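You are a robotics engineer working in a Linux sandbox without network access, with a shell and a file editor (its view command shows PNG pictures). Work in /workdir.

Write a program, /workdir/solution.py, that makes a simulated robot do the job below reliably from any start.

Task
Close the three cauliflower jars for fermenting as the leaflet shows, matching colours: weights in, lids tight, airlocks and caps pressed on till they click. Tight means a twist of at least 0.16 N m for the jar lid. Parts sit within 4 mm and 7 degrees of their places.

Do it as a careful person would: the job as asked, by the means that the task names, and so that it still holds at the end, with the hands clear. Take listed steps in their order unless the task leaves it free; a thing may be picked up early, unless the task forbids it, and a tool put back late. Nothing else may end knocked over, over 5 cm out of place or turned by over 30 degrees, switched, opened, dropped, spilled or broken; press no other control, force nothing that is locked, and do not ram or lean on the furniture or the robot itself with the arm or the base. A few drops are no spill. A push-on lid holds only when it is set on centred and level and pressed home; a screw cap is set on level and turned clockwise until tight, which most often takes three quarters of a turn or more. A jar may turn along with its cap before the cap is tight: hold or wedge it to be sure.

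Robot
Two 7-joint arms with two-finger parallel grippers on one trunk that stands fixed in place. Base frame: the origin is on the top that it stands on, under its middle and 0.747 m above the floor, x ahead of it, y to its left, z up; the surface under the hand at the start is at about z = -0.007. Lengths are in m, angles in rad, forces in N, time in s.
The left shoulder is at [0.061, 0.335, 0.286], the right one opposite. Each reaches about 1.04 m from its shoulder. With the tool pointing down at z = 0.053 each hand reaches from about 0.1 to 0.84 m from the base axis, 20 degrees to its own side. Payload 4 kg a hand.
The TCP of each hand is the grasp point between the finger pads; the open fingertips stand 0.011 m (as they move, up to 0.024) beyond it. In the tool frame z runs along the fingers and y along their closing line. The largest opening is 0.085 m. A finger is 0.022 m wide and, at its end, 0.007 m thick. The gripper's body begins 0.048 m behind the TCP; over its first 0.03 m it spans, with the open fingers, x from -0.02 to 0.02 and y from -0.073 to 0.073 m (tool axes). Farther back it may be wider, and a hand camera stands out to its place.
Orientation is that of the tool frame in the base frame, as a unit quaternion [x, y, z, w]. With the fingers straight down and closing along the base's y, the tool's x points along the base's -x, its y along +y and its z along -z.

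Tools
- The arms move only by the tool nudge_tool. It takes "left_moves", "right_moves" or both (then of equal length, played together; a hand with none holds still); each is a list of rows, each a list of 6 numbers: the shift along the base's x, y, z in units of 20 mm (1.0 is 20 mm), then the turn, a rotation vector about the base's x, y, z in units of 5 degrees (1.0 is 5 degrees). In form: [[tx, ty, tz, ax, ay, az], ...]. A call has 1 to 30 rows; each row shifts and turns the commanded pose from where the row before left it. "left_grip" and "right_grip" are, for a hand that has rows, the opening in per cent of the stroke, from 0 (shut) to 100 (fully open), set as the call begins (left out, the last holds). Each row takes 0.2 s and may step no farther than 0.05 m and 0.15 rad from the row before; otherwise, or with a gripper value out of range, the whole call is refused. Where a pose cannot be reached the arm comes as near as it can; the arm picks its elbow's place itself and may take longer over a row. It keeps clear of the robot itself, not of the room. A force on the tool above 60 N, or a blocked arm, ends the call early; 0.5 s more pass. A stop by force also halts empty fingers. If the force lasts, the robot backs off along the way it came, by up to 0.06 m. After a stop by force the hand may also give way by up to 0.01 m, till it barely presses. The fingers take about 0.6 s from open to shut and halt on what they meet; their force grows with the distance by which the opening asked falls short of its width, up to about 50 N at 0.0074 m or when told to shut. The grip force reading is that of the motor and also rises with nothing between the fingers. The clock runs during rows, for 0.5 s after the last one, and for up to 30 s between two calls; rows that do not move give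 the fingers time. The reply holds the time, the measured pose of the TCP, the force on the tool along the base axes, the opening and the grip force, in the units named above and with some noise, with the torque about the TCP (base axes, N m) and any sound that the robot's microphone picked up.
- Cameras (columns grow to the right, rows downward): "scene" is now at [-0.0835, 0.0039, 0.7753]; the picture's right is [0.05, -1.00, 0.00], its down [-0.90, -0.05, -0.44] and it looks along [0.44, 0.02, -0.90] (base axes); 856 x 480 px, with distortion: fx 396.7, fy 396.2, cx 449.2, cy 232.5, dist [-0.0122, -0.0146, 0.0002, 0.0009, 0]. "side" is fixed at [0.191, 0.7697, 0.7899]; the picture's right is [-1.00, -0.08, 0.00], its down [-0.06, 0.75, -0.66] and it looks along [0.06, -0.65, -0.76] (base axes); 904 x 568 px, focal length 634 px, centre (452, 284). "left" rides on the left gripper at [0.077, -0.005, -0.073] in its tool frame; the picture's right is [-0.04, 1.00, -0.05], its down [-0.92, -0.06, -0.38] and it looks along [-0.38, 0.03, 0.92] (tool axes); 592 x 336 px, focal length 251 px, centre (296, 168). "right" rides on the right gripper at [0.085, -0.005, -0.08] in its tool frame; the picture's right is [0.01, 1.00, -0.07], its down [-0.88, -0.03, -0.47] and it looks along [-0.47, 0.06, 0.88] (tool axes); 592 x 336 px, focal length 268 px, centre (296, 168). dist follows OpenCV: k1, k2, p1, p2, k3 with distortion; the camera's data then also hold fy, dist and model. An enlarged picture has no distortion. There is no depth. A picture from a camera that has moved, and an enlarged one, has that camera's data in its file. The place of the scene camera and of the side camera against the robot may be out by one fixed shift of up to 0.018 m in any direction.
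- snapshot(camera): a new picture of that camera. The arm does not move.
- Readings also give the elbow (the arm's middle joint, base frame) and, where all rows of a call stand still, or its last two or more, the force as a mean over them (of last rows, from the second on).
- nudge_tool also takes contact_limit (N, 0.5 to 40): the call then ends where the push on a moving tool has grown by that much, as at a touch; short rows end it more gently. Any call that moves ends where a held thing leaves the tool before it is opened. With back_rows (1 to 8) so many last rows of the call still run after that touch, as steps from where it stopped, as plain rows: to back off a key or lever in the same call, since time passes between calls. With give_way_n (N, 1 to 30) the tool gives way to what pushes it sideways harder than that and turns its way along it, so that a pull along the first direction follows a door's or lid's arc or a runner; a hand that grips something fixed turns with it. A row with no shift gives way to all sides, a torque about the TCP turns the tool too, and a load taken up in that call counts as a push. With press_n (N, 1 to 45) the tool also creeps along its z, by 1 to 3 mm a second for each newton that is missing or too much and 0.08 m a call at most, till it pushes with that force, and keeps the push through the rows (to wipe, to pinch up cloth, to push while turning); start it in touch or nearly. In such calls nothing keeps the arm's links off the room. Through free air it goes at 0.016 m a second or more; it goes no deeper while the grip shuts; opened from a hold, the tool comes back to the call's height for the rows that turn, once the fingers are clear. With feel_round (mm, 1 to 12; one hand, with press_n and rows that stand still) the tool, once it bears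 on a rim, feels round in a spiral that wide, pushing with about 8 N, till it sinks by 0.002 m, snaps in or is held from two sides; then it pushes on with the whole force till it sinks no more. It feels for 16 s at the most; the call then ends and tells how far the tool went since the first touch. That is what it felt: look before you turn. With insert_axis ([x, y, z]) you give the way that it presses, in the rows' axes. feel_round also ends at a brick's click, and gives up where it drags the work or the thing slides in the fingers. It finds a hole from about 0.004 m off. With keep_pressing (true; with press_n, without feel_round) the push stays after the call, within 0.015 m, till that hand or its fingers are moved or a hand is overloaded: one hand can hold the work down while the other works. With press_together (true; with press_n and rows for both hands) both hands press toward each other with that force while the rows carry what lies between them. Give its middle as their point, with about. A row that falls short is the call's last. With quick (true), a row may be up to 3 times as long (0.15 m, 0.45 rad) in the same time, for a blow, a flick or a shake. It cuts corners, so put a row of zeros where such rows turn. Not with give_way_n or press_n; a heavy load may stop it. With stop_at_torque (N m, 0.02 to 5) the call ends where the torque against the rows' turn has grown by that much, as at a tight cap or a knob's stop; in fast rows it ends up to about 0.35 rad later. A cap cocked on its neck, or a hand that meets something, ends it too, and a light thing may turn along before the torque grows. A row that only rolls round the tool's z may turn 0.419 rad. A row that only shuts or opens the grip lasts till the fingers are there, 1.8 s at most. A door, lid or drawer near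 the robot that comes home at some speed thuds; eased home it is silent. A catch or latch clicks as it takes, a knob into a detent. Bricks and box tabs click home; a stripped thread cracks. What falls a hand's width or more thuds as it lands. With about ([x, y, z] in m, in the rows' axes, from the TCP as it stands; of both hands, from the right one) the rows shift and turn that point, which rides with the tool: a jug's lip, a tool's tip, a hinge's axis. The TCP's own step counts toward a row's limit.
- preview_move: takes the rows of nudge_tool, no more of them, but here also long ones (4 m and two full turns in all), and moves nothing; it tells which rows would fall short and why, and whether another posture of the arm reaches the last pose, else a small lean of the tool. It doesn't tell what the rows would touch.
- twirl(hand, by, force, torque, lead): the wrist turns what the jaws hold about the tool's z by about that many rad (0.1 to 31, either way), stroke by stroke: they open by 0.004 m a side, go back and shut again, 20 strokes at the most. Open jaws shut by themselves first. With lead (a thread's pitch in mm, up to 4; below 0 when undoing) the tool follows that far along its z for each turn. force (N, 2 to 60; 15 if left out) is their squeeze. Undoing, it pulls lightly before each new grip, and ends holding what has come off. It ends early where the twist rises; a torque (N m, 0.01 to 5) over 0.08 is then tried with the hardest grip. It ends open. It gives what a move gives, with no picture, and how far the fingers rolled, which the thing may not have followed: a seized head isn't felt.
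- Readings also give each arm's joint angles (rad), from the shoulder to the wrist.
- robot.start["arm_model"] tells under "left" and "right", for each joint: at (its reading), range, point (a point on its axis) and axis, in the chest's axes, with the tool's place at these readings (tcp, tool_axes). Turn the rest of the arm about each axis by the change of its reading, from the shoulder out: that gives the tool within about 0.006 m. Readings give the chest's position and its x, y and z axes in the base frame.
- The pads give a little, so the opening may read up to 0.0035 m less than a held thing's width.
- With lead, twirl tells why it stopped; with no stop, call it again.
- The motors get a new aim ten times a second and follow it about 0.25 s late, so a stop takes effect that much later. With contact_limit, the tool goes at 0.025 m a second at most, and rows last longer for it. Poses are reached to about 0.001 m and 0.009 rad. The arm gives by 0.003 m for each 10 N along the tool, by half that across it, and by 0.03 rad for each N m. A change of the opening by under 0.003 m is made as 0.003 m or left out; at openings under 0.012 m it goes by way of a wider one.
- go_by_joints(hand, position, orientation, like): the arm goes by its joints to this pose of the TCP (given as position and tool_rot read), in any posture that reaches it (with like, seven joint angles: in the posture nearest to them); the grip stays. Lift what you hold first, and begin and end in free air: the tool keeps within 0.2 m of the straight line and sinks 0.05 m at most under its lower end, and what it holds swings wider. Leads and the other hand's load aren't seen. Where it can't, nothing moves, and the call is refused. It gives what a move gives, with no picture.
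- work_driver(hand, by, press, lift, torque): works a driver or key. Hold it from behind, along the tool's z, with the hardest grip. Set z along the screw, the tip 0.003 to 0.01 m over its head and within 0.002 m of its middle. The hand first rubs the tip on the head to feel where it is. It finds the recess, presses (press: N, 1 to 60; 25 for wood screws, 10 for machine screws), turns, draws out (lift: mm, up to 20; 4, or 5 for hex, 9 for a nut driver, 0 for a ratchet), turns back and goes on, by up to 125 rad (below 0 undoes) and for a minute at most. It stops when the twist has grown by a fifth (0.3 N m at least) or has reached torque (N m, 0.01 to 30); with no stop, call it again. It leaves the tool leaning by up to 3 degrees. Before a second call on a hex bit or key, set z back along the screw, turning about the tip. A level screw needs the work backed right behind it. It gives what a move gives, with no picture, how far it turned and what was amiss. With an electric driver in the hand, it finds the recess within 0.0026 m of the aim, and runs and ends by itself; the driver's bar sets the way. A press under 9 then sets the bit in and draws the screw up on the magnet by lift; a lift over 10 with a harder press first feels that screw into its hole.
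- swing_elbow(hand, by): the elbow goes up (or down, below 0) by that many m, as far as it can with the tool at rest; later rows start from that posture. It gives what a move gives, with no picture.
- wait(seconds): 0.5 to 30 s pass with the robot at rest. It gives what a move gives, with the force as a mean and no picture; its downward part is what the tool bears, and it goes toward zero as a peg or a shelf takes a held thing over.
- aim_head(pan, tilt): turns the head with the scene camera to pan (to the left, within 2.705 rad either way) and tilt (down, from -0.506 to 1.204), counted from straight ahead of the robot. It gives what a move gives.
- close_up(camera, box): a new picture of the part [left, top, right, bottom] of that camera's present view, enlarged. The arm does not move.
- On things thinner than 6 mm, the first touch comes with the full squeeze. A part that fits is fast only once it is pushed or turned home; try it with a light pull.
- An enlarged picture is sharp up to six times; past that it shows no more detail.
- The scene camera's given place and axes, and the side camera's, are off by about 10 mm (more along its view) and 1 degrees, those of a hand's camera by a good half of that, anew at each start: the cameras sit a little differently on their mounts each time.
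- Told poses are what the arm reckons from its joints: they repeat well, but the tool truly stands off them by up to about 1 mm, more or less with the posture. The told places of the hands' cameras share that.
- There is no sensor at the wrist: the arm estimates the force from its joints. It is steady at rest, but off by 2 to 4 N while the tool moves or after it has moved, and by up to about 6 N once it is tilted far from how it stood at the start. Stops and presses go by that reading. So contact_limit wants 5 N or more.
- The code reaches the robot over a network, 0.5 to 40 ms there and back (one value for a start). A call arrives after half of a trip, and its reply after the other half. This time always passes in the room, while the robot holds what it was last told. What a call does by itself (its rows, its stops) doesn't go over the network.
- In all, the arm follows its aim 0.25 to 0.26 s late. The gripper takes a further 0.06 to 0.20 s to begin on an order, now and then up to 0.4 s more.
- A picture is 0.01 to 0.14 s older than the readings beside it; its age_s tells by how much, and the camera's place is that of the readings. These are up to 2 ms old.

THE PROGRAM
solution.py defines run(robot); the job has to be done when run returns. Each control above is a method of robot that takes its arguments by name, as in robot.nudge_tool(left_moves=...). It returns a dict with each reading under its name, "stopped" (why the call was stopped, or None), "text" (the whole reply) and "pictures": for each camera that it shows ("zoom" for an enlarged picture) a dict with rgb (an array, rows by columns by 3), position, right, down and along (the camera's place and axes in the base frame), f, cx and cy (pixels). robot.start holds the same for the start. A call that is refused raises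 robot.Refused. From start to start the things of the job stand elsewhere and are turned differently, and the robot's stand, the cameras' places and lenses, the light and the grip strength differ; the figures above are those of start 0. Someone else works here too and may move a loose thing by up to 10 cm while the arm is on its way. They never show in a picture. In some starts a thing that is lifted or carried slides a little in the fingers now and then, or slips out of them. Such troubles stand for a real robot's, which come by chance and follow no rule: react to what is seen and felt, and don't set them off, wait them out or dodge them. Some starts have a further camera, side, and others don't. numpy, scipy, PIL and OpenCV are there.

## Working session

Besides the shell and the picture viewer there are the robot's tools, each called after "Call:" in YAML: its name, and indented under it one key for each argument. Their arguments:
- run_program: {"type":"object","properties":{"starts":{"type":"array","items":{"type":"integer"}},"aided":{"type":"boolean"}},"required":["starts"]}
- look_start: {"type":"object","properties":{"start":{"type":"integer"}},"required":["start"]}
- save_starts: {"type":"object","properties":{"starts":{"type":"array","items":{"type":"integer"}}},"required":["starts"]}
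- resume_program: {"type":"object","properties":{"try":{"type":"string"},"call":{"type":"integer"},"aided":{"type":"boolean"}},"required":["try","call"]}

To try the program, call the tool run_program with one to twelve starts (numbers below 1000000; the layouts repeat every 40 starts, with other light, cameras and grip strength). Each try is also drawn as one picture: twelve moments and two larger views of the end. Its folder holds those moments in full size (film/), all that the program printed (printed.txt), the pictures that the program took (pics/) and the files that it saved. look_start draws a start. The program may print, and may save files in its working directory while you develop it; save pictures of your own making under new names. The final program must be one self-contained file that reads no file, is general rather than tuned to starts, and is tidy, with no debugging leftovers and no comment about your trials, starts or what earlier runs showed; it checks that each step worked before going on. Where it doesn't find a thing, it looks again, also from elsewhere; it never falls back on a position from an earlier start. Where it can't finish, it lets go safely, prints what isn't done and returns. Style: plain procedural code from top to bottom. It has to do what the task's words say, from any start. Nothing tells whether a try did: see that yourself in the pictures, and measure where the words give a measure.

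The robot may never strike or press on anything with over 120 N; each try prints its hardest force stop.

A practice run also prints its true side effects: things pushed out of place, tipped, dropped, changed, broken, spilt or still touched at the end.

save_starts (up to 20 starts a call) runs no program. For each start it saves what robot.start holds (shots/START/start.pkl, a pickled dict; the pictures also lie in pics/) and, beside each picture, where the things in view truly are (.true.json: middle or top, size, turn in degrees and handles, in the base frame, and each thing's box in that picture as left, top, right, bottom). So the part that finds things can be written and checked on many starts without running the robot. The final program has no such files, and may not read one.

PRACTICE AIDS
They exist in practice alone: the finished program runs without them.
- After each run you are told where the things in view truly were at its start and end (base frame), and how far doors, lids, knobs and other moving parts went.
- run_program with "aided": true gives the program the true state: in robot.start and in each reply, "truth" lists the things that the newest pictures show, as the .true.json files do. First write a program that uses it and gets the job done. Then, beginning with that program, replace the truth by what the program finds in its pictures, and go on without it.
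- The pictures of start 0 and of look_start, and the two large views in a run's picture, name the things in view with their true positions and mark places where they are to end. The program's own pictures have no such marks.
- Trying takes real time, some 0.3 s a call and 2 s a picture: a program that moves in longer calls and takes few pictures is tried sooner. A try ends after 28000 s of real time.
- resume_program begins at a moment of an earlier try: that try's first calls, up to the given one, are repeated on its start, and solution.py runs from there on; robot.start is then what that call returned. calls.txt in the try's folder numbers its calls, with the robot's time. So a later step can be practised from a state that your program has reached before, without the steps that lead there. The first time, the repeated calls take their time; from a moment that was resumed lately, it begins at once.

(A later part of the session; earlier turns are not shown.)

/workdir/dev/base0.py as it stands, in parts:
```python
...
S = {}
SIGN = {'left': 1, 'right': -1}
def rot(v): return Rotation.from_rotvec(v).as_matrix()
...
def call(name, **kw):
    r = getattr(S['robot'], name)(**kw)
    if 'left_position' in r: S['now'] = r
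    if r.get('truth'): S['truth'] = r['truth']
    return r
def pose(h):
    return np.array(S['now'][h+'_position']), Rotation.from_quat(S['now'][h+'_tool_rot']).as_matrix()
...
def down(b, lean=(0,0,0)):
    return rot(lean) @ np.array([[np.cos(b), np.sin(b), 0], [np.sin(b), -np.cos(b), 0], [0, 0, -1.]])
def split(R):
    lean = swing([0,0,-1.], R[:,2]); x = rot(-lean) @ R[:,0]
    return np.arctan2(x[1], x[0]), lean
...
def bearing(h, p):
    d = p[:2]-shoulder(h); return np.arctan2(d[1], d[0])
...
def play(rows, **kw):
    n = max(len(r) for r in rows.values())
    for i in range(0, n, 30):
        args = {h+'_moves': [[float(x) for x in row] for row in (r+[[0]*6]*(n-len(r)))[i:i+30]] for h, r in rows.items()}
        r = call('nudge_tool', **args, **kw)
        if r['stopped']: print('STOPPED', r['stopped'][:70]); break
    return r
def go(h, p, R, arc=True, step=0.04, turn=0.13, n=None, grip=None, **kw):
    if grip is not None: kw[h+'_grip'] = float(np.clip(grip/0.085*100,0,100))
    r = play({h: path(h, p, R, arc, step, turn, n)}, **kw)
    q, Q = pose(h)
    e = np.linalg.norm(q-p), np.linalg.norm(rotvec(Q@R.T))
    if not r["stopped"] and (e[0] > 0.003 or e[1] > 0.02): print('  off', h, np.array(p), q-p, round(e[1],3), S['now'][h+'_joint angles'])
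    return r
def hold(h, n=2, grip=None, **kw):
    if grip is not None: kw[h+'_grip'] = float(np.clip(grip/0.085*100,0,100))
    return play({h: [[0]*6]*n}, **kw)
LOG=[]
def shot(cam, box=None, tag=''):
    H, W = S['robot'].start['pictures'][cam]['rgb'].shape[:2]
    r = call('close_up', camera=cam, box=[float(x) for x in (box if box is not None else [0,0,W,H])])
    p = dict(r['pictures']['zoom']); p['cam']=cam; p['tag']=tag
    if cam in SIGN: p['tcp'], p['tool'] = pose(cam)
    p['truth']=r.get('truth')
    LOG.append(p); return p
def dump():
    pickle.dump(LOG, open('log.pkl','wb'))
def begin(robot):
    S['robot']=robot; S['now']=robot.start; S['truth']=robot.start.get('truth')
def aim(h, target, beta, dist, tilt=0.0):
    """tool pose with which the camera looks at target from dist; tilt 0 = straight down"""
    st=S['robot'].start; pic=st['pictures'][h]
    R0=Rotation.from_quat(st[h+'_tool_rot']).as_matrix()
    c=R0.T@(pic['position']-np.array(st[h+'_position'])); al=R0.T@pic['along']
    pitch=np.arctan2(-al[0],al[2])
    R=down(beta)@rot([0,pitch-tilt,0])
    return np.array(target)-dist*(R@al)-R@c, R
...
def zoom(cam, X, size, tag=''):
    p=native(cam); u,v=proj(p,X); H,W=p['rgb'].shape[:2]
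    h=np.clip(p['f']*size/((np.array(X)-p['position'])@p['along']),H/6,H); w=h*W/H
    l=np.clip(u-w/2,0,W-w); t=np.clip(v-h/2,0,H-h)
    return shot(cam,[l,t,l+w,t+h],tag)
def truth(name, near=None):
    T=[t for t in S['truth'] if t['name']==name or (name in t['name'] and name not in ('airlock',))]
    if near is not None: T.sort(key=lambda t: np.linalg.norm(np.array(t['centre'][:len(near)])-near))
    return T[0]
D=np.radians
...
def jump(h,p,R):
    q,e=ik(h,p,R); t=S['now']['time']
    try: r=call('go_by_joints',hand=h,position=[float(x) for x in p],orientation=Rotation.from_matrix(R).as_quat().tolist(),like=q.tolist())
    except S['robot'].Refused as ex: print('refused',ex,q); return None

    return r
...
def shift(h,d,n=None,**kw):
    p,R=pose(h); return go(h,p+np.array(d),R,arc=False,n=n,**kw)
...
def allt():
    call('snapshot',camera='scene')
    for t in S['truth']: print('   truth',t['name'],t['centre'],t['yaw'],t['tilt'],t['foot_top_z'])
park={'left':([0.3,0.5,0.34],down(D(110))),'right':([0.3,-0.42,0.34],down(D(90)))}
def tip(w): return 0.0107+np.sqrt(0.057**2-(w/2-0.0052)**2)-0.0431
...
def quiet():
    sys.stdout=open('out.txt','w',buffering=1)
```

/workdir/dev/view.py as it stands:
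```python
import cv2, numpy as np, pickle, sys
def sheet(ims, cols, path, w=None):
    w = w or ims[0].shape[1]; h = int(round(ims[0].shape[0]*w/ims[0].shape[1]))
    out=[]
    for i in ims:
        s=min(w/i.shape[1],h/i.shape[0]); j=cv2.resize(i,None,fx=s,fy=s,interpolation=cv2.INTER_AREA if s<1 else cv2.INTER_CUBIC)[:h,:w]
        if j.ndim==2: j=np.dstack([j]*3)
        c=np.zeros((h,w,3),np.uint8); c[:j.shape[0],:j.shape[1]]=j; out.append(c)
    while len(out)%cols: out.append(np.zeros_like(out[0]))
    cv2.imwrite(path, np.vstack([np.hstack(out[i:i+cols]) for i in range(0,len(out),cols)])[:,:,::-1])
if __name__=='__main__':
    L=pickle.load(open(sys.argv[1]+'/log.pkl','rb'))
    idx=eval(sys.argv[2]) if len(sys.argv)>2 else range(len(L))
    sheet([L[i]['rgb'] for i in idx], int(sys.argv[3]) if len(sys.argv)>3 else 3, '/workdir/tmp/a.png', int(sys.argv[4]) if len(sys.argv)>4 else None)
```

```bash
cd /workdir && tail -1 runs/007_start1/calls.txt && cat >> dev/base0.py <<'E'
def restore(robot,n):
    begin(robot); quiet()
    robot.start.update({k:v for k,v in pickle.load(open(f'/workdir/shots/{n}/start.pkl','rb')).items() if k in ('pictures','arm_model','left_position','right_position','left_tool_rot','right_tool_rot')})
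def say(tag,h):
    r=S['now']; p,R=pose(h)
    extra=[l for l in r['text'].split('\n') if not l.startswith(('left_','right_','chest','head','time','left joints','right joints','truth','stops so','stopped in'))]
    print(tag,p,'F',r[h+'_force'],'w',r[h+'_gripper_width'],'t',r['time'],*[e[:260] for e in extra])
def tr(name,near=None):
    call('snapshot',camera='scene'); t=truth(name,near); print('   truth',t['centre'],t['yaw'],t['tilt']); return t
E
cat dev/base0.py - > solution.py <<'E'
def run(robot):
    restore(robot,1)
    J=[(0.352,-0.073),(0.2993,-0.003),(0.248,0.07)]; top=0.119
    h='right'
    xy=(0.269,-0.373); j=J[2]
    R=down(D(-80)); R=rot(-D(6)*np.cross([0,0,1],[np.cos(-.2),np.sin(-.2),0])*-1)@R; g=np.r_[xy,0.003+0.006+tip(0.055)]
    jump(h,g+[0.03,0,0.22],R); hold(h,1,grip=0.068)
    go(h,g+[0,0,0.04],R,arc=False); go(h,g,R,arc=False,contact_limit=8); say('at',h)
    hold(h,4,grip=0); say('shut',h); shift(h,[0.03,0,0.2]); t=tr('lid',pose(h)[0]); rel=pose(h)[0]-t['centre']
    q=np.r_[j,top+0.0155]+rel
    jump(h,q+[0,0,0.1],R); go(h,q+[0,0,0.004],R,arc=False)
    go(h,q-[0,0,0.02],R,arc=False,contact_limit=6); say('down',h); tr('lid',pose(h)[0])
    hold(h,3,grip=0.066); go(h,[*j,0.11+0.004+tip(0.055)],down(split(R)[0]),arc=False)
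    r=call('twirl',hand=h,by=14.0,force=30,torque=0.3,lead=4); say('twirl',h); tr('lid',pose(h)[0])
    hold(h,2,grip=0.07); shift(h,[0,0,0.12])
    # standing airlock
    R=down(D(0)); g=np.array([0.368,-0.38,0.079-0.025+tip(0.031)])
    jump(h,g+[0,0,0.15],R); hold(h,1,grip=0.045); go(h,g,R,arc=False,contact_limit=8); hold(h,4,grip=0); say('shut',h)
    shift(h,[0,0,0.03]); say('up',h); shift(h,[0,0,0.17]); tr('airlock',pose(h)[0]); zoom(h,pose(h)[0]-[0,0,0.03],0.1)
    def insert(h,j,R,below,name):
        q=np.r_[j,0.135+below]
        jump(h,q+[0,0,0.1],R); go(h,q+[0,0,0.005],R,arc=False); tr(name,pose(h)[0]); zoom(h,q-[0,0,below],0.08);
        go(h,q-[0,0,0.02],R,arc=False,contact_limit=6); say('down',h); tr(name,pose(h)[0])
        for f in (10,20,30,40):
            r=hold(h,10,press_n=f); say(f'press{f}',h); tr(name,pose(h)[0])
            if 'click' in r['text']: break
        hold(h,3,grip=0.05); shift(h,[0,0,0.08]); tr(name,np.r_[j,0.17]); zoom(h,q-[0,0,below],0.15);
    insert(h,J[2],down(D(126)),g[2]-0.010,'airlock')
    for xy,hd,j,sgn in (((0.416,-0.196),-95,J[0],1),((0.402,-0.322),223,J[1],-1)):
        h='right'
        a=np.array([np.cos(D(hd)),np.sin(D(hd)),0]); R=down(D(hd if sgn>0 else hd+180))
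        g=np.r_[xy,0.003+0.004+tip(0.031)]+a*(0.029-0.0345)
        jump(h,g+[0,0,0.22],R); hold(h,1,grip=0.043); go(h,g+[0,0,0.04],R,arc=False); go(h,g,R,arc=False,contact_limit=8); say('at',h); hold(h,4,grip=0); say('shut',h)
        shift(h,[0,0,0.22]); tr('airlock',pose(h)[0]); zoom(h,pose(h)[0],0.1)
        c=np.array([0.36,-0.05,0.33]); s=np.sqrt(.5); ax=np.array([0,s,s])
        zr=np.array([0,s,-s]); xr=sgn*ax; Rr=np.column_stack([xr,np.cross(zr,xr),zr])
        zl=-ax; xl=np.array([1.,0,0]); Rl=np.column_stack([xl,np.cross(zl,xl),zl])
        jump('right',c,Rr); t=tr('airlock',c); m=c+zr*(g[2]-0.0185); print('expect',m+ax*0.0055)
        e=m+ax*(0.044-0.029+tip(0.031))
        jump('left',e+0.09*ax,Rl); hold('left',2,grip=0.045); zoom('left',m,0.1); zoom('right',m,0.1)
        go('left',e+0.035*ax,Rl,arc=False); go('left',e,Rl,arc=False,contact_limit=8); say('at','left'); hold('left',4,grip=0); say('shut','left'); zoom('scene',m,0.25); zoom('right',m,0.1)
        hold('right',3,grip=0.045); shift('right',-0.07*zr); tr('airlock',c); zoom('right',m,0.1); zoom('left',m,0.1)
        jump('right',*park['right'])
        insert('left',j,down(D(-54)),0.044+tip(0.031),'airlock')
        jump('left',*park['left'])
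    allt()
    dump()
E
```

```text
179 325.6 s snapshot
```

Call:
resume_program:
  try: "runs/007_start1"
  call: 179
  aided: true

```text
start 1: the program ran to its end; ended at 577 s after 132 calls; force stops 1, the hardest at 60 N; side effects: none; picture: runs/008_start1/film.png
truly, at the start (base frame, m): jar holder middle [0.3, -0.002, 0.013], turned 126.0 degrees; turmeric cauliflower jar middle [0.325, 0.201, 0.058], turned 93.0 degrees; pickle weight middle [0.177, -0.359, 0.013], turned 20.0 degrees; beet cauliflower jar middle [0.369, 0.287, 0.058], turned 168.0 degrees; pickle weight middle [0.227, -0.189, 0.013], turned 54.0 degrees; chilli cauliflower jar middle [0.357, 0.417, 0.058], turned -64.0 degrees; pickle weight middle [0.223, -0.277, 0.013], turned 39.0 degrees; jar lid middle [0.285, -0.305, 0.018], turned -135.0 degrees; airlock middle [0.416, -0.196, 0.018], turned 174.0 degrees; airlock cap middle [0.252, 0.293, 0.009], turned 75.0 degrees; jar lid middle [0.303, -0.212, 0.018], turned -66.0 degrees; airlock middle [0.402, -0.322, 0.018], turned 133.0 degrees; airlock cap middle [0.238, 0.211, 0.009], turned 0.0 degrees; jar lid middle [0.269, -0.371, 0.018], turned -41.0 degrees; airlock middle [0.368, -0.38, 0.044], turned -97.0 degrees; airlock cap middle [0.252, 0.373, 0.009], turned 14.0 degrees
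truly, at the end (base frame, m): jar holder middle [0.3, -0.002, 0.013], turned 126.0 degrees; turmeric cauliflower jar middle [0.352, -0.074, 0.064], turned 124.0 degrees; pickle weight middle [0.246, 0.068, 0.108], turned 4.0 degrees; beet cauliflower jar middle [0.3, -0.003, 0.064], turned -145.0 degrees; pickle weight middle [0.351, -0.074, 0.108], turned 50.0 degrees; chilli cauliflower jar middle [0.247, 0.068, 0.064], turned -55.0 degrees; pickle weight middle [0.299, -0.004, 0.108], turned 39.0 degrees; jar lid middle [0.352, -0.074, 0.12], turned 47.0 degrees; airlock middle [0.354, -0.074, 0.17], turned -138.0 degrees; airlock cap middle [0.252, 0.293, 0.009], turned 75.0 degrees; jar lid middle [0.3, -0.003, 0.12], turned 113.0 degrees; airlock middle [0.357, 0.108, 0.01], turned -180.0 degrees; airlock cap middle [0.238, 0.211, 0.009], turned 0.0 degrees; jar lid middle [0.247, 0.068, 0.12], turned 142.0 degrees; airlock middle [0.247, 0.068, 0.157], turned 29.0 degrees; airlock cap middle [0.252, 0.373, 0.009], turned 14.0 degrees
```

```bash
cd /workdir && cut -c1-300 runs/008_start1/out.txt | head -n -16
```

```text
at [ 0.2686 -0.3731  0.0292] F [0.5, 0.1, 0.4] w 0.0688 t 335.1
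shut [ 0.2688 -0.3733  0.0294] F [-0.5, -0.1, 0.3] w 0.0557 t 336.7
   truth [0.297, -0.373, 0.218] -37.0 0
STOPPED stopped in row 1 (right hand): the force on the tool changed by as muc
down [0.2492 0.0699 0.1365] F [-0.3, 0.0, 1.0] w 0.0557 t 345.3
   truth [0.248, 0.07, 0.126] -37.0 0
twirl [0.2465 0.0686 0.1299] F [0.6, -0.4, -0.5] w 0.0688 t 402.9 fingers rolled: 9.18 strokes: 5 stopped: the twist at the wrist rose to the torque asked for
   truth [0.248, 0.068, 0.12] 142.0 0
shut [ 0.3672 -0.3797  0.0781] F [0.3, 1.0, 1.2] w 0.0308 t 419.7
up [ 0.3671 -0.3795  0.1084] F [1.0, 0.7, -0.4] w 0.0308 t 420.4
   truth [0.368, -0.38, 0.245] -97.0 0
   truth [0.248, 0.071, 0.174] 29.0 0
STOPPED stopped in row 1 (right hand): the force on the tool changed by as muc
down [0.2478 0.0693 0.192 ] F [-0.9, -0.3, 0.7] w 0.0308 t 428.8
   truth [0.248, 0.069, 0.158] 29.0 0
press10 [0.2485 0.0694 0.1919] F [-1.8, -2.4, 10.0] w 0.0308 t 431.3
   truth [0.248, 0.07, 0.158] 29.0 0
press20 [0.2486 0.0698 0.1917] F [-3.3, -4.1, 21.4] w 0.0308 t 433.9
   truth [0.248, 0.07, 0.158] 29.0 0
press30 [0.2489 0.0702 0.1907] F [-3.5, -7.3, 30.9] w 0.0308 t 436.4 heard: snap
   truth [0.249, 0.07, 0.157] 29.0 1
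press40 [0.2486 0.0704 0.1906] F [-4.2, -9.6, 39.8] w 0.0308 t 439.0
   truth [0.248, 0.071, 0.157] 29.0 1
  off right [0.2481 0.0698 0.2708] [-0.0006  0.     -0.0209] 0.004 [1.068, 0.37, -0.082, 1.59, 0.03, 1.183, 1.044]
   truth [0.247, 0.068, 0.157] 29.0 0
STOPPED stopped in row 1 (right hand): the force on the tool changed by as muc
at [ 0.4167 -0.1907  0.0444] F [1.5, 0.5, 2.9] w 0.0431 t 456.6
shut [ 0.4178 -0.1903  0.0462] F [1.0, 0.0, 4.0] w 0.0276 t 458.1
   truth [0.416, -0.197, 0.237] 175.0 90
   truth [0.36, -0.026, 0.314] -81.0 135
expect [ 0.36   -0.0375  0.3253]
STOPPED stopped in row 1 (left hand): the force on the tool changed by as much
at [ 0.3603 -0.0102  0.352 ] F [2.9, -1.6, -1.9] w 0.0456 t 480.9
shut [ 0.3625 -0.0039  0.3485] F [1.8, 9.8, -1.4] w 0.0101 t 482.7
   truth [0.361, -0.043, 0.319] -82.0 136
  off left [ 0.352  -0.073   0.2077] [ 0.0007 -0.0006  0.0083] 0.003 [0.927, 0.525, -0.024, 1.454, 0.016, 1.166, -0.012]
   truth [0.353, -0.073, 0.17] -138.0 179
STOPPED stopped in row 1 (left hand): the force on the tool changed by as much
down [ 0.3525 -0.0733  0.2158] F [2.7, -2.8, 2.6] w 0.0097 t 493.5
   truth [0.353, -0.073, 0.17] -138.0 179
press10 [ 0.3526 -0.0735  0.2158] F [1.8, -2.2, 10.2] w 0.0097 t 496.1
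   truth [0.353, -0.073, 0.17] -138.0 180
press20 [ 0.3526 -0.0735  0.2157] F [1.5, -0.1, 20.4] w 0.0097 t 498.6
   truth [0.353, -0.074, 0.17] -138.0 180
press30 [ 0.3527 -0.0737  0.2157] F [0.3, 1.4, 30.2] w 0.0097 t 501.2
   truth [0.353, -0.074, 0.17] -138.0 180
press40 [ 0.3534 -0.0741  0.216 ] F [0.0, 2.8, 40.2] w 0.0097 t 503.7
   truth [0.354, -0.074, 0.17] -138.0 179
  off left [ 0.3534 -0.074   0.296 ] [-0.0014  0.0008 -0.0229] 0.012 [0.92, 0.48, -0.037, 1.337, 0.017, 1.326, -0.014]
   truth [0.354, -0.074, 0.17] -138.0 180
STOPPED stopped in row 1 (right hand): the force on the tool changed by as muc
at [ 0.4066 -0.3184  0.0435] F [-0.5, 0.2, 1.4] w 0.042 t 519.9
shut [ 0.4064 -0.3184  0.0434] F [-0.5, 0.2, 1.3] w 0.0296 t 521.4
   truth [0.401, -0.323, 0.239] 129.0 89
   truth [0.36, -0.028, 0.317] -78.0 44
expect [ 0.36   -0.0375  0.3253]
STOPPED stopped in row 1 (left hand): the force on the tool changed by as much
at [0.361  0.0001 0.3625] F [1.2, -4.1, -1.4] w 0.0452 t 538.5
shut [0.3603 0.0009 0.3628] F [0.3, -1.3, -0.3] w 0.0 t 540.2
   truth [0.354, -0.074, 0.17] -138.0 180
   truth [0.354, -0.074, 0.17] -138.0 180
down [ 0.2991 -0.0032  0.1819] F [1.5, -3.0, -0.6] w 0.0 t 558.8
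   truth [0.354, -0.074, 0.17] -138.0 180
press10 [ 0.2994 -0.0039  0.1594] F [-0.9, -1.3, 9.9] w 0.0 t 561.3
   truth [0.247, 0.068, 0.157] 29.0 0
press20 [ 0.2996 -0.004   0.1593] F [-2.1, -0.7, 18.6] w 0.0 t 563.9
   truth [0.247, 0.068, 0.157] 29.0 0
press30 [ 0.2997 -0.0043  0.1592] F [-2.3, 2.3, 31.0] w 0.0 t 566.4
   truth [0.354, -0.074, 0.17] -138.0 180
press40 [ 0.2999 -0.0048  0.1592] F [-3.3, 3.9, 39.3] w 0.0 t 569.0
   truth [0.354, -0.074, 0.17] -138.0 180
  off left [ 0.2999 -0.0048  0.2395] [-0.001   0.0014 -0.0192] 0.01 [0.895, 0.33, -0.068, 1.756, 0.03, 1.054, -0.03]
   truth [0.247, 0.068, 0.157] 29.0 0
```

```bash
cd /workdir && python3 dev/view.py runs/008_start1 "[0,1,2,3,4,5,6,7,12,13,14,15]" 4 420
```

```text
(no output)
```

View /workdir/tmp/a.png

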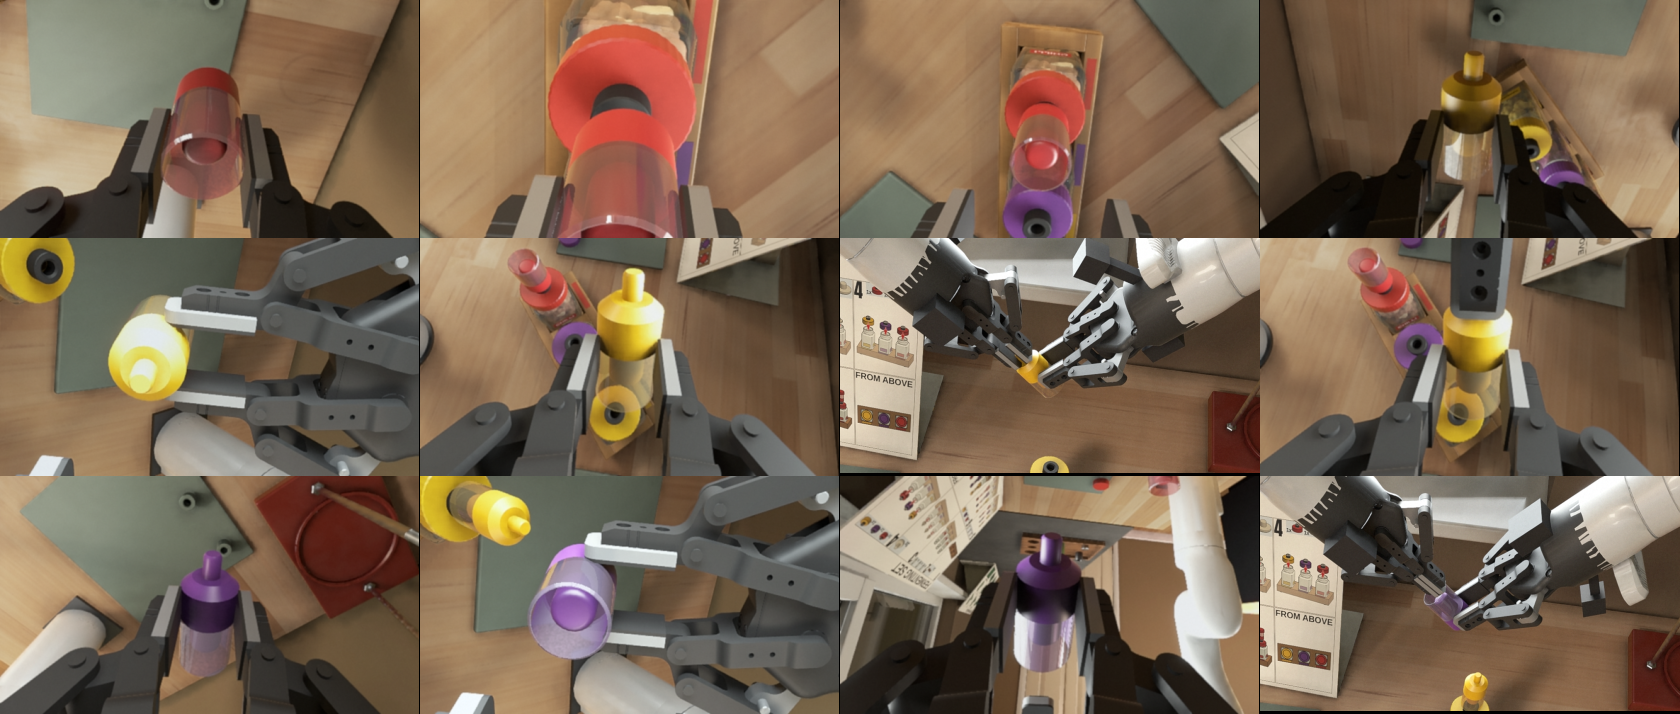

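```bash
cd /workdir && tail -1 runs/008_start1/calls.txt; cat dev/base0.py - > solution.py <<'E'
def sync(h,p,R):
    for _ in range(3):
        go(h,p,R,arc=False)
        if np.linalg.norm(pose(h)[0]-p)<0.0012: break
def run(robot):
    restore(robot,1)
    h='right'; j=np.array([0.247,0.068]); top=0.1915
    R=down(D(90)); g=np.array([0.238,0.211,0.003+0.003+tip(0.038)])
    jump(h,g+[0,0,0.25],R); hold(h,1,grip=0.05); go(h,g+[0,0,0.03],R,arc=False); go(h,g,R,arc=False,contact_limit=8); hold(h,4,grip=0); say('shut',h)
    shift(h,[0,0,0.25]); t=tr('airlock cap',pose(h)[0]); zoom(h,pose(h)[0]-[0,0,0.02],0.1); rel=pose(h)[0]-t['centre']; print(rel)
    R=down(D(126)); q=np.r_[j,top+0.0065]+[0,0,rel[2]]
    jump(h,q+[0,0,0.06],R)
    for off in ([0,0,0],[0.0015,0,0],[0.003,0,0],[0,-0.0045,0]):
        sync(h,q+off+[0,0,0.005],R); zoom(h,pose(h)[0]-[0,0,0.03],0.1)
        go(h,q+off-[0,0,0.02],R,arc=False,contact_limit=6); say(f'down {off}',h); tr('airlock cap',pose(h)[0])
    hold(h,1,press_n=10,feel_round=6); say('feel',h); print(S['now']['stopped']); tr('airlock cap',pose(h)[0]);  tr('airlock',pose(h)[0]-[0,0,0.05])
    hold(h,3,grip=0.05); tr('airlock cap',pose(h)[0]); hold(h,3,grip=0); say('re',h)
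    for f in (10,15,20,25,30,40):
        r=hold(h,8,press_n=f); say(f'press{f}',h); tr('airlock cap',pose(h)[0])
        if 'snap' in r['text']: break
    p=pose(h)[0]; shift(h,[0,0,0.02],contact_limit=8); say('pull',h);  tr('airlock cap',pose(h)[0]); print(S['now']['stopped'])
    hold(h,3,grip=0.05); sync(h,p+[0,0,0.08],R); tr('airlock cap',pose(h)[0]); zoom(h,np.r_[j,0.17],0.15)
    # how much twist does a lid take
    j=[0.2995,-0.003]; R=down(D(126)); jump(h,[*j,0.28],R); hold(h,1,grip=0.068); sync(h,[*j,0.104+0.005+tip(0.055)],R)
    for tq in (0.16,0.25,0.4,0.6,0.9,1.3):
        r=call('twirl',hand=h,by=2.0,force=30,torque=tq,lead=4); say(f'twirl {tq}',h); tr('lid',pose(h)[0]); tr('beet'); tr('holder')
    dump()
E
```

```text
311 577.2 s snapshot
```

Call:
resume_program:
  try: "runs/008_start1"
  call: 311
  aided: true

```text
start 1: the program ran to its end; ended at 714 s after 77 calls; force stops 0; side effects: none; picture: runs/009_start1/film.png
truly, at the start (base frame, m): jar holder middle [0.3, -0.002, 0.013], turned 126.0 degrees; turmeric cauliflower jar middle [0.325, 0.201, 0.058], turned 93.0 degrees; pickle weight middle [0.177, -0.359, 0.013], turned 20.0 degrees; beet cauliflower jar middle [0.369, 0.287, 0.058], turned 168.0 degrees; pickle weight middle [0.227, -0.189, 0.013], turned 54.0 degrees; chilli cauliflower jar middle [0.357, 0.417, 0.058], turned -64.0 degrees; pickle weight middle [0.223, -0.277, 0.013], turned 39.0 degrees; jar lid middle [0.285, -0.305, 0.018], turned -135.0 degrees; airlock middle [0.416, -0.196, 0.018], turned 174.0 degrees; airlock cap middle [0.252, 0.293, 0.009], turned 75.0 degrees; jar lid middle [0.303, -0.212, 0.018], turned -66.0 degrees; airlock middle [0.402, -0.322, 0.018], turned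 133.0 degrees; airlock cap middle [0.238, 0.211, 0.009], turned 0.0 degrees; jar lid middle [0.269, -0.371, 0.018], turned -41.0 degrees; airlock middle [0.368, -0.38, 0.044], turned -97.0 degrees; airlock cap middle [0.252, 0.373, 0.009], turned 14.0 degrees
truly, at the end (base frame, m): jar holder middle [0.3, -0.002, 0.013], turned 126.0 degrees; turmeric cauliflower jar middle [0.351, -0.074, 0.064], turned 124.0 degrees; pickle weight middle [0.247, 0.068, 0.108], turned 5.0 degrees; beet cauliflower jar middle [0.3, -0.002, 0.064], turned -147.0 degrees; chilli cauliflower jar middle [0.247, 0.069, 0.064], turned -54.0 degrees; jar lid middle [0.351, -0.074, 0.12], turned 47.0 degrees; airlock middle [0.354, -0.074, 0.17], turned -138.0 degrees; airlock cap middle [0.252, 0.293, 0.009], turned 75.0 degrees; jar lid middle [0.3, -0.002, 0.12], turned 110.0 degrees; airlock middle [0.357, 0.108, 0.01], turned -180.0 degrees; airlock cap middle [0.247, 0.069, 0.189], turned 32.0 degrees; jar lid middle [0.247, 0.069, 0.12], turned 143.0 degrees; airlock middle [0.247, 0.069, 0.157], turned 30.0 degrees; airlock cap middle [0.252, 0.373, 0.009], turned 14.0 degrees; parts board middle [0.288, -0.282, 0.009], turned -97.0 degrees; parts board middle [0.326, 0.299, -0.001], turned -95.0 degrees
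```

```bash
cd /workdir && cut -c1-330 runs/009_start1/out.txt | grep -v STOPPED
```

```text
shut [0.238  0.2105 0.0287] F [-0.9, 1.8, 2.3] w 0.0384 t 588.5
   truth [0.238, 0.211, 0.259] 0.0 0
[-0.0001 -0.001   0.0194]
down [0, 0, 0] [0.2473 0.0681 0.2095] F [1.5, -1.6, 2.8] w 0.0384 t 595.8
   truth [0.247, 0.069, 0.19] 36.0 0
down [0.0015, 0, 0] [0.2478 0.0681 0.2096] F [-0.2, -1.6, 0.7] w 0.0384 t 597.9
   truth [0.247, 0.069, 0.19] 36.0 1
down [0.003, 0, 0] [0.2503 0.0675 0.2162] F [-0.9, 2.1, -2.3] w 0.038 t 599.9
   truth [0.25, 0.068, 0.197] 36.0 1
down [0, -0.0045, 0] [0.2472 0.0636 0.2168] F [1.0, -0.1, 0.0] w 0.038 t 601.9
   truth [0.247, 0.064, 0.198] 36.0 1
feel [0.2504 0.0699 0.2168] F [0.8, -0.4, 7.6] w 0.038 t 619.0 the right tool went since the first touch: [0.0021, 0.0053, -0.0001]
None
   truth [0.25, 0.071, 0.198] 36.0 3
   truth [0.249, 0.073, 0.158] 30.0 2
   truth [0.247, 0.068, 0.19] 33.0 0
re [0.2506 0.0706 0.2223] F [-0.7, -0.9, 10.1] w 0.0 t 622.7 heard: snap
press10 [0.2509 0.0709 0.2223] F [-0.4, -0.7, 10.2] w 0.0 t 624.9
   truth [0.264, 0.081, 0.191] 32.0 7
press15 [0.2506 0.0709 0.2222] F [-1.7, -1.6, 14.9] w 0.0 t 627.0
   truth [0.263, 0.081, 0.191] 32.0 7
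press20 [0.2507 0.0711 0.222 ] F [-2.3, -2.4, 20.6] w 0.0 t 629.2
   truth [0.264, 0.081, 0.191] 32.0 7
press25 [0.2509 0.0715 0.222 ] F [-2.7, -3.0, 25.9] w 0.0 t 631.3
   truth [0.264, 0.081, 0.191] 32.0 7
press30 [0.2507 0.0719 0.2221] F [-3.3, -3.8, 29.5] w 0.0 t 633.5
   truth [0.264, 0.082, 0.191] 32.0 7
press40 [0.2516 0.0725 0.222 ] F [-4.3, -5.0, 41.3] w 0.0 t 635.6
   truth [0.265, 0.083, 0.191] 32.0 7
pull [0.2514 0.0719 0.2201] F [-1.3, -0.1, 0.0] w 0.0 t 636.4
   truth [0.247, 0.069, 0.189] 32.0 0
stopped in row 1 (right hand): the held thing left the tool; the commanded pose is now the measured one
   truth [0.247, 0.069, 0.189] 32.0 0
twirl 0.16 [ 0.2999 -0.0028  0.13  ] F [0.7, 0.0, 1.7] w 0.0692 t 655.5 fingers rolled: 0.035 strokes: 2 stopped: the twist at the wrist rose to the torque asked for
   truth [0.3, -0.002, 0.12] 114.0 0
   truth [0.3, -0.002, 0.064] -144.0 0
   truth [0.3, -0.002, 0.013] 126.0 0
twirl 0.25 [ 0.2999 -0.003   0.1303] F [2.6, 0.5, 0.9] w 0.0692 t 667.6 fingers rolled: 0.035 strokes: 2 stopped: the twist at the wrist rose to the torque asked for
   truth [0.3, -0.003, 0.12] 113.0 0
   truth [0.3, -0.003, 0.064] -145.0 0
   truth [0.3, -0.002, 0.013] 126.0 0
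twirl 0.4 [ 0.2997 -0.0029  0.1305] F [0.9, 1.8, -0.3] w 0.0684 t 679.8 fingers rolled: 0.035 strokes: 2 stopped: the twist at the wrist rose to the torque asked for
   truth [0.3, -0.003, 0.12] 113.0 0
   truth [0.3, -0.003, 0.064] -145.0 0
   truth [0.3, -0.002, 0.013] 126.0 0
twirl 0.6 [ 0.2998 -0.0033  0.1307] F [0.9, 0.2, 0.3] w 0.0695 t 691.9 fingers rolled: 0.035 strokes: 2 stopped: the twist at the wrist rose to the torque asked for
   truth [0.3, -0.003, 0.12] 114.0 0
   truth [0.3, -0.003, 0.064] -144.0 0
   truth [0.3, -0.002, 0.013] 126.0 0
twirl 0.9 [ 0.2994 -0.0031  0.1308] F [-0.3, -0.3, -0.5] w 0.0695 t 704.4 fingers rolled: 0.279 strokes: 2 stopped: the twist at the wrist rose to the torque asked for
   truth [0.3, -0.002, 0.12] 114.0 0
   truth [0.3, -0.002, 0.064] -144.0 0
   truth [0.3, -0.002, 0.013] 126.0 0
twirl 1.3 [ 0.3007 -0.0022  0.1301] F [-0.4, -0.6, -0.2] w 0.0695 t 713.7 fingers rolled: 2.007 strokes: 2
   truth [0.3, -0.002, 0.12] 110.0 0
   truth [0.3, -0.002, 0.064] -147.0 0
   truth [0.3, -0.002, 0.013] 126.0 0
```

```bash
cd /workdir
cat >> dev/base0.py <<'E'
def roll(h,a):
    p,R=pose(h); n=int(np.ceil(abs(a)/0.4))
    play({h:[[0,0,0,*(np.degrees(R[:,2]*a/n)/5)]]*n+[[0]*6]})
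def survey():
    for h in SIGN:
        p,R=pose(h); go(h,[p[0],p[1],max(p[2],0.32)],R,arc=False)
    PARK={'left':[0.31,0.42,0.32],'right':[0.33,-0.36,0.32]}
    def ring(h,p):
        p=np.array(p); g=-SIGN[h]*S['now'][h+'_joint angles'][6]; s=1 if g>0 else -1
        jump(h,p,down(bearing(h,p)+s*D(135)))
        for k in range(4):
            if k: roll(h,s*D(90))
            shot(h,tag='ring')
    order=sorted(SIGN,key=lambda h:abs(pose(h)[0][1]))
    for h in order: ring(h,[0.34,SIGN[h]*0.33,0.30])
    for h in SIGN:
        for k,(y,x) in enumerate(((0.4,0.33),(0.2,0.33))):
            g=-SIGN[h]*S['now'][h+'_joint angles'][6]; s=(1 if g>0 else -1)*(1 if k==0 else -1)
            p,R=aim(h,[x,SIGN[h]*y,0],bearing(h,np.array([x,SIGN[h]*y]))+s*D(80),0.40); jump(h,p,R); shot(h,tag='down')
        ring(h,[0.38,0.06,0.30])
        p=np.array(PARK[h]); g=-SIGN[h]*S['now'][h+'_joint angles'][6]
        jump(h,p,down(bearing(h,p)+g))
E
cat dev/base0.py - > solution.py <<'E'
def run(robot):
    begin(robot); quiet(); t=time.time()
    T0=S['truth']
    survey()
    shot('scene',tag='scene'); LOG[-1]['truth0']=T0
    print(time.time()-t, S['now']['time'])
    dump()
E
```

```text
(no output)
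```

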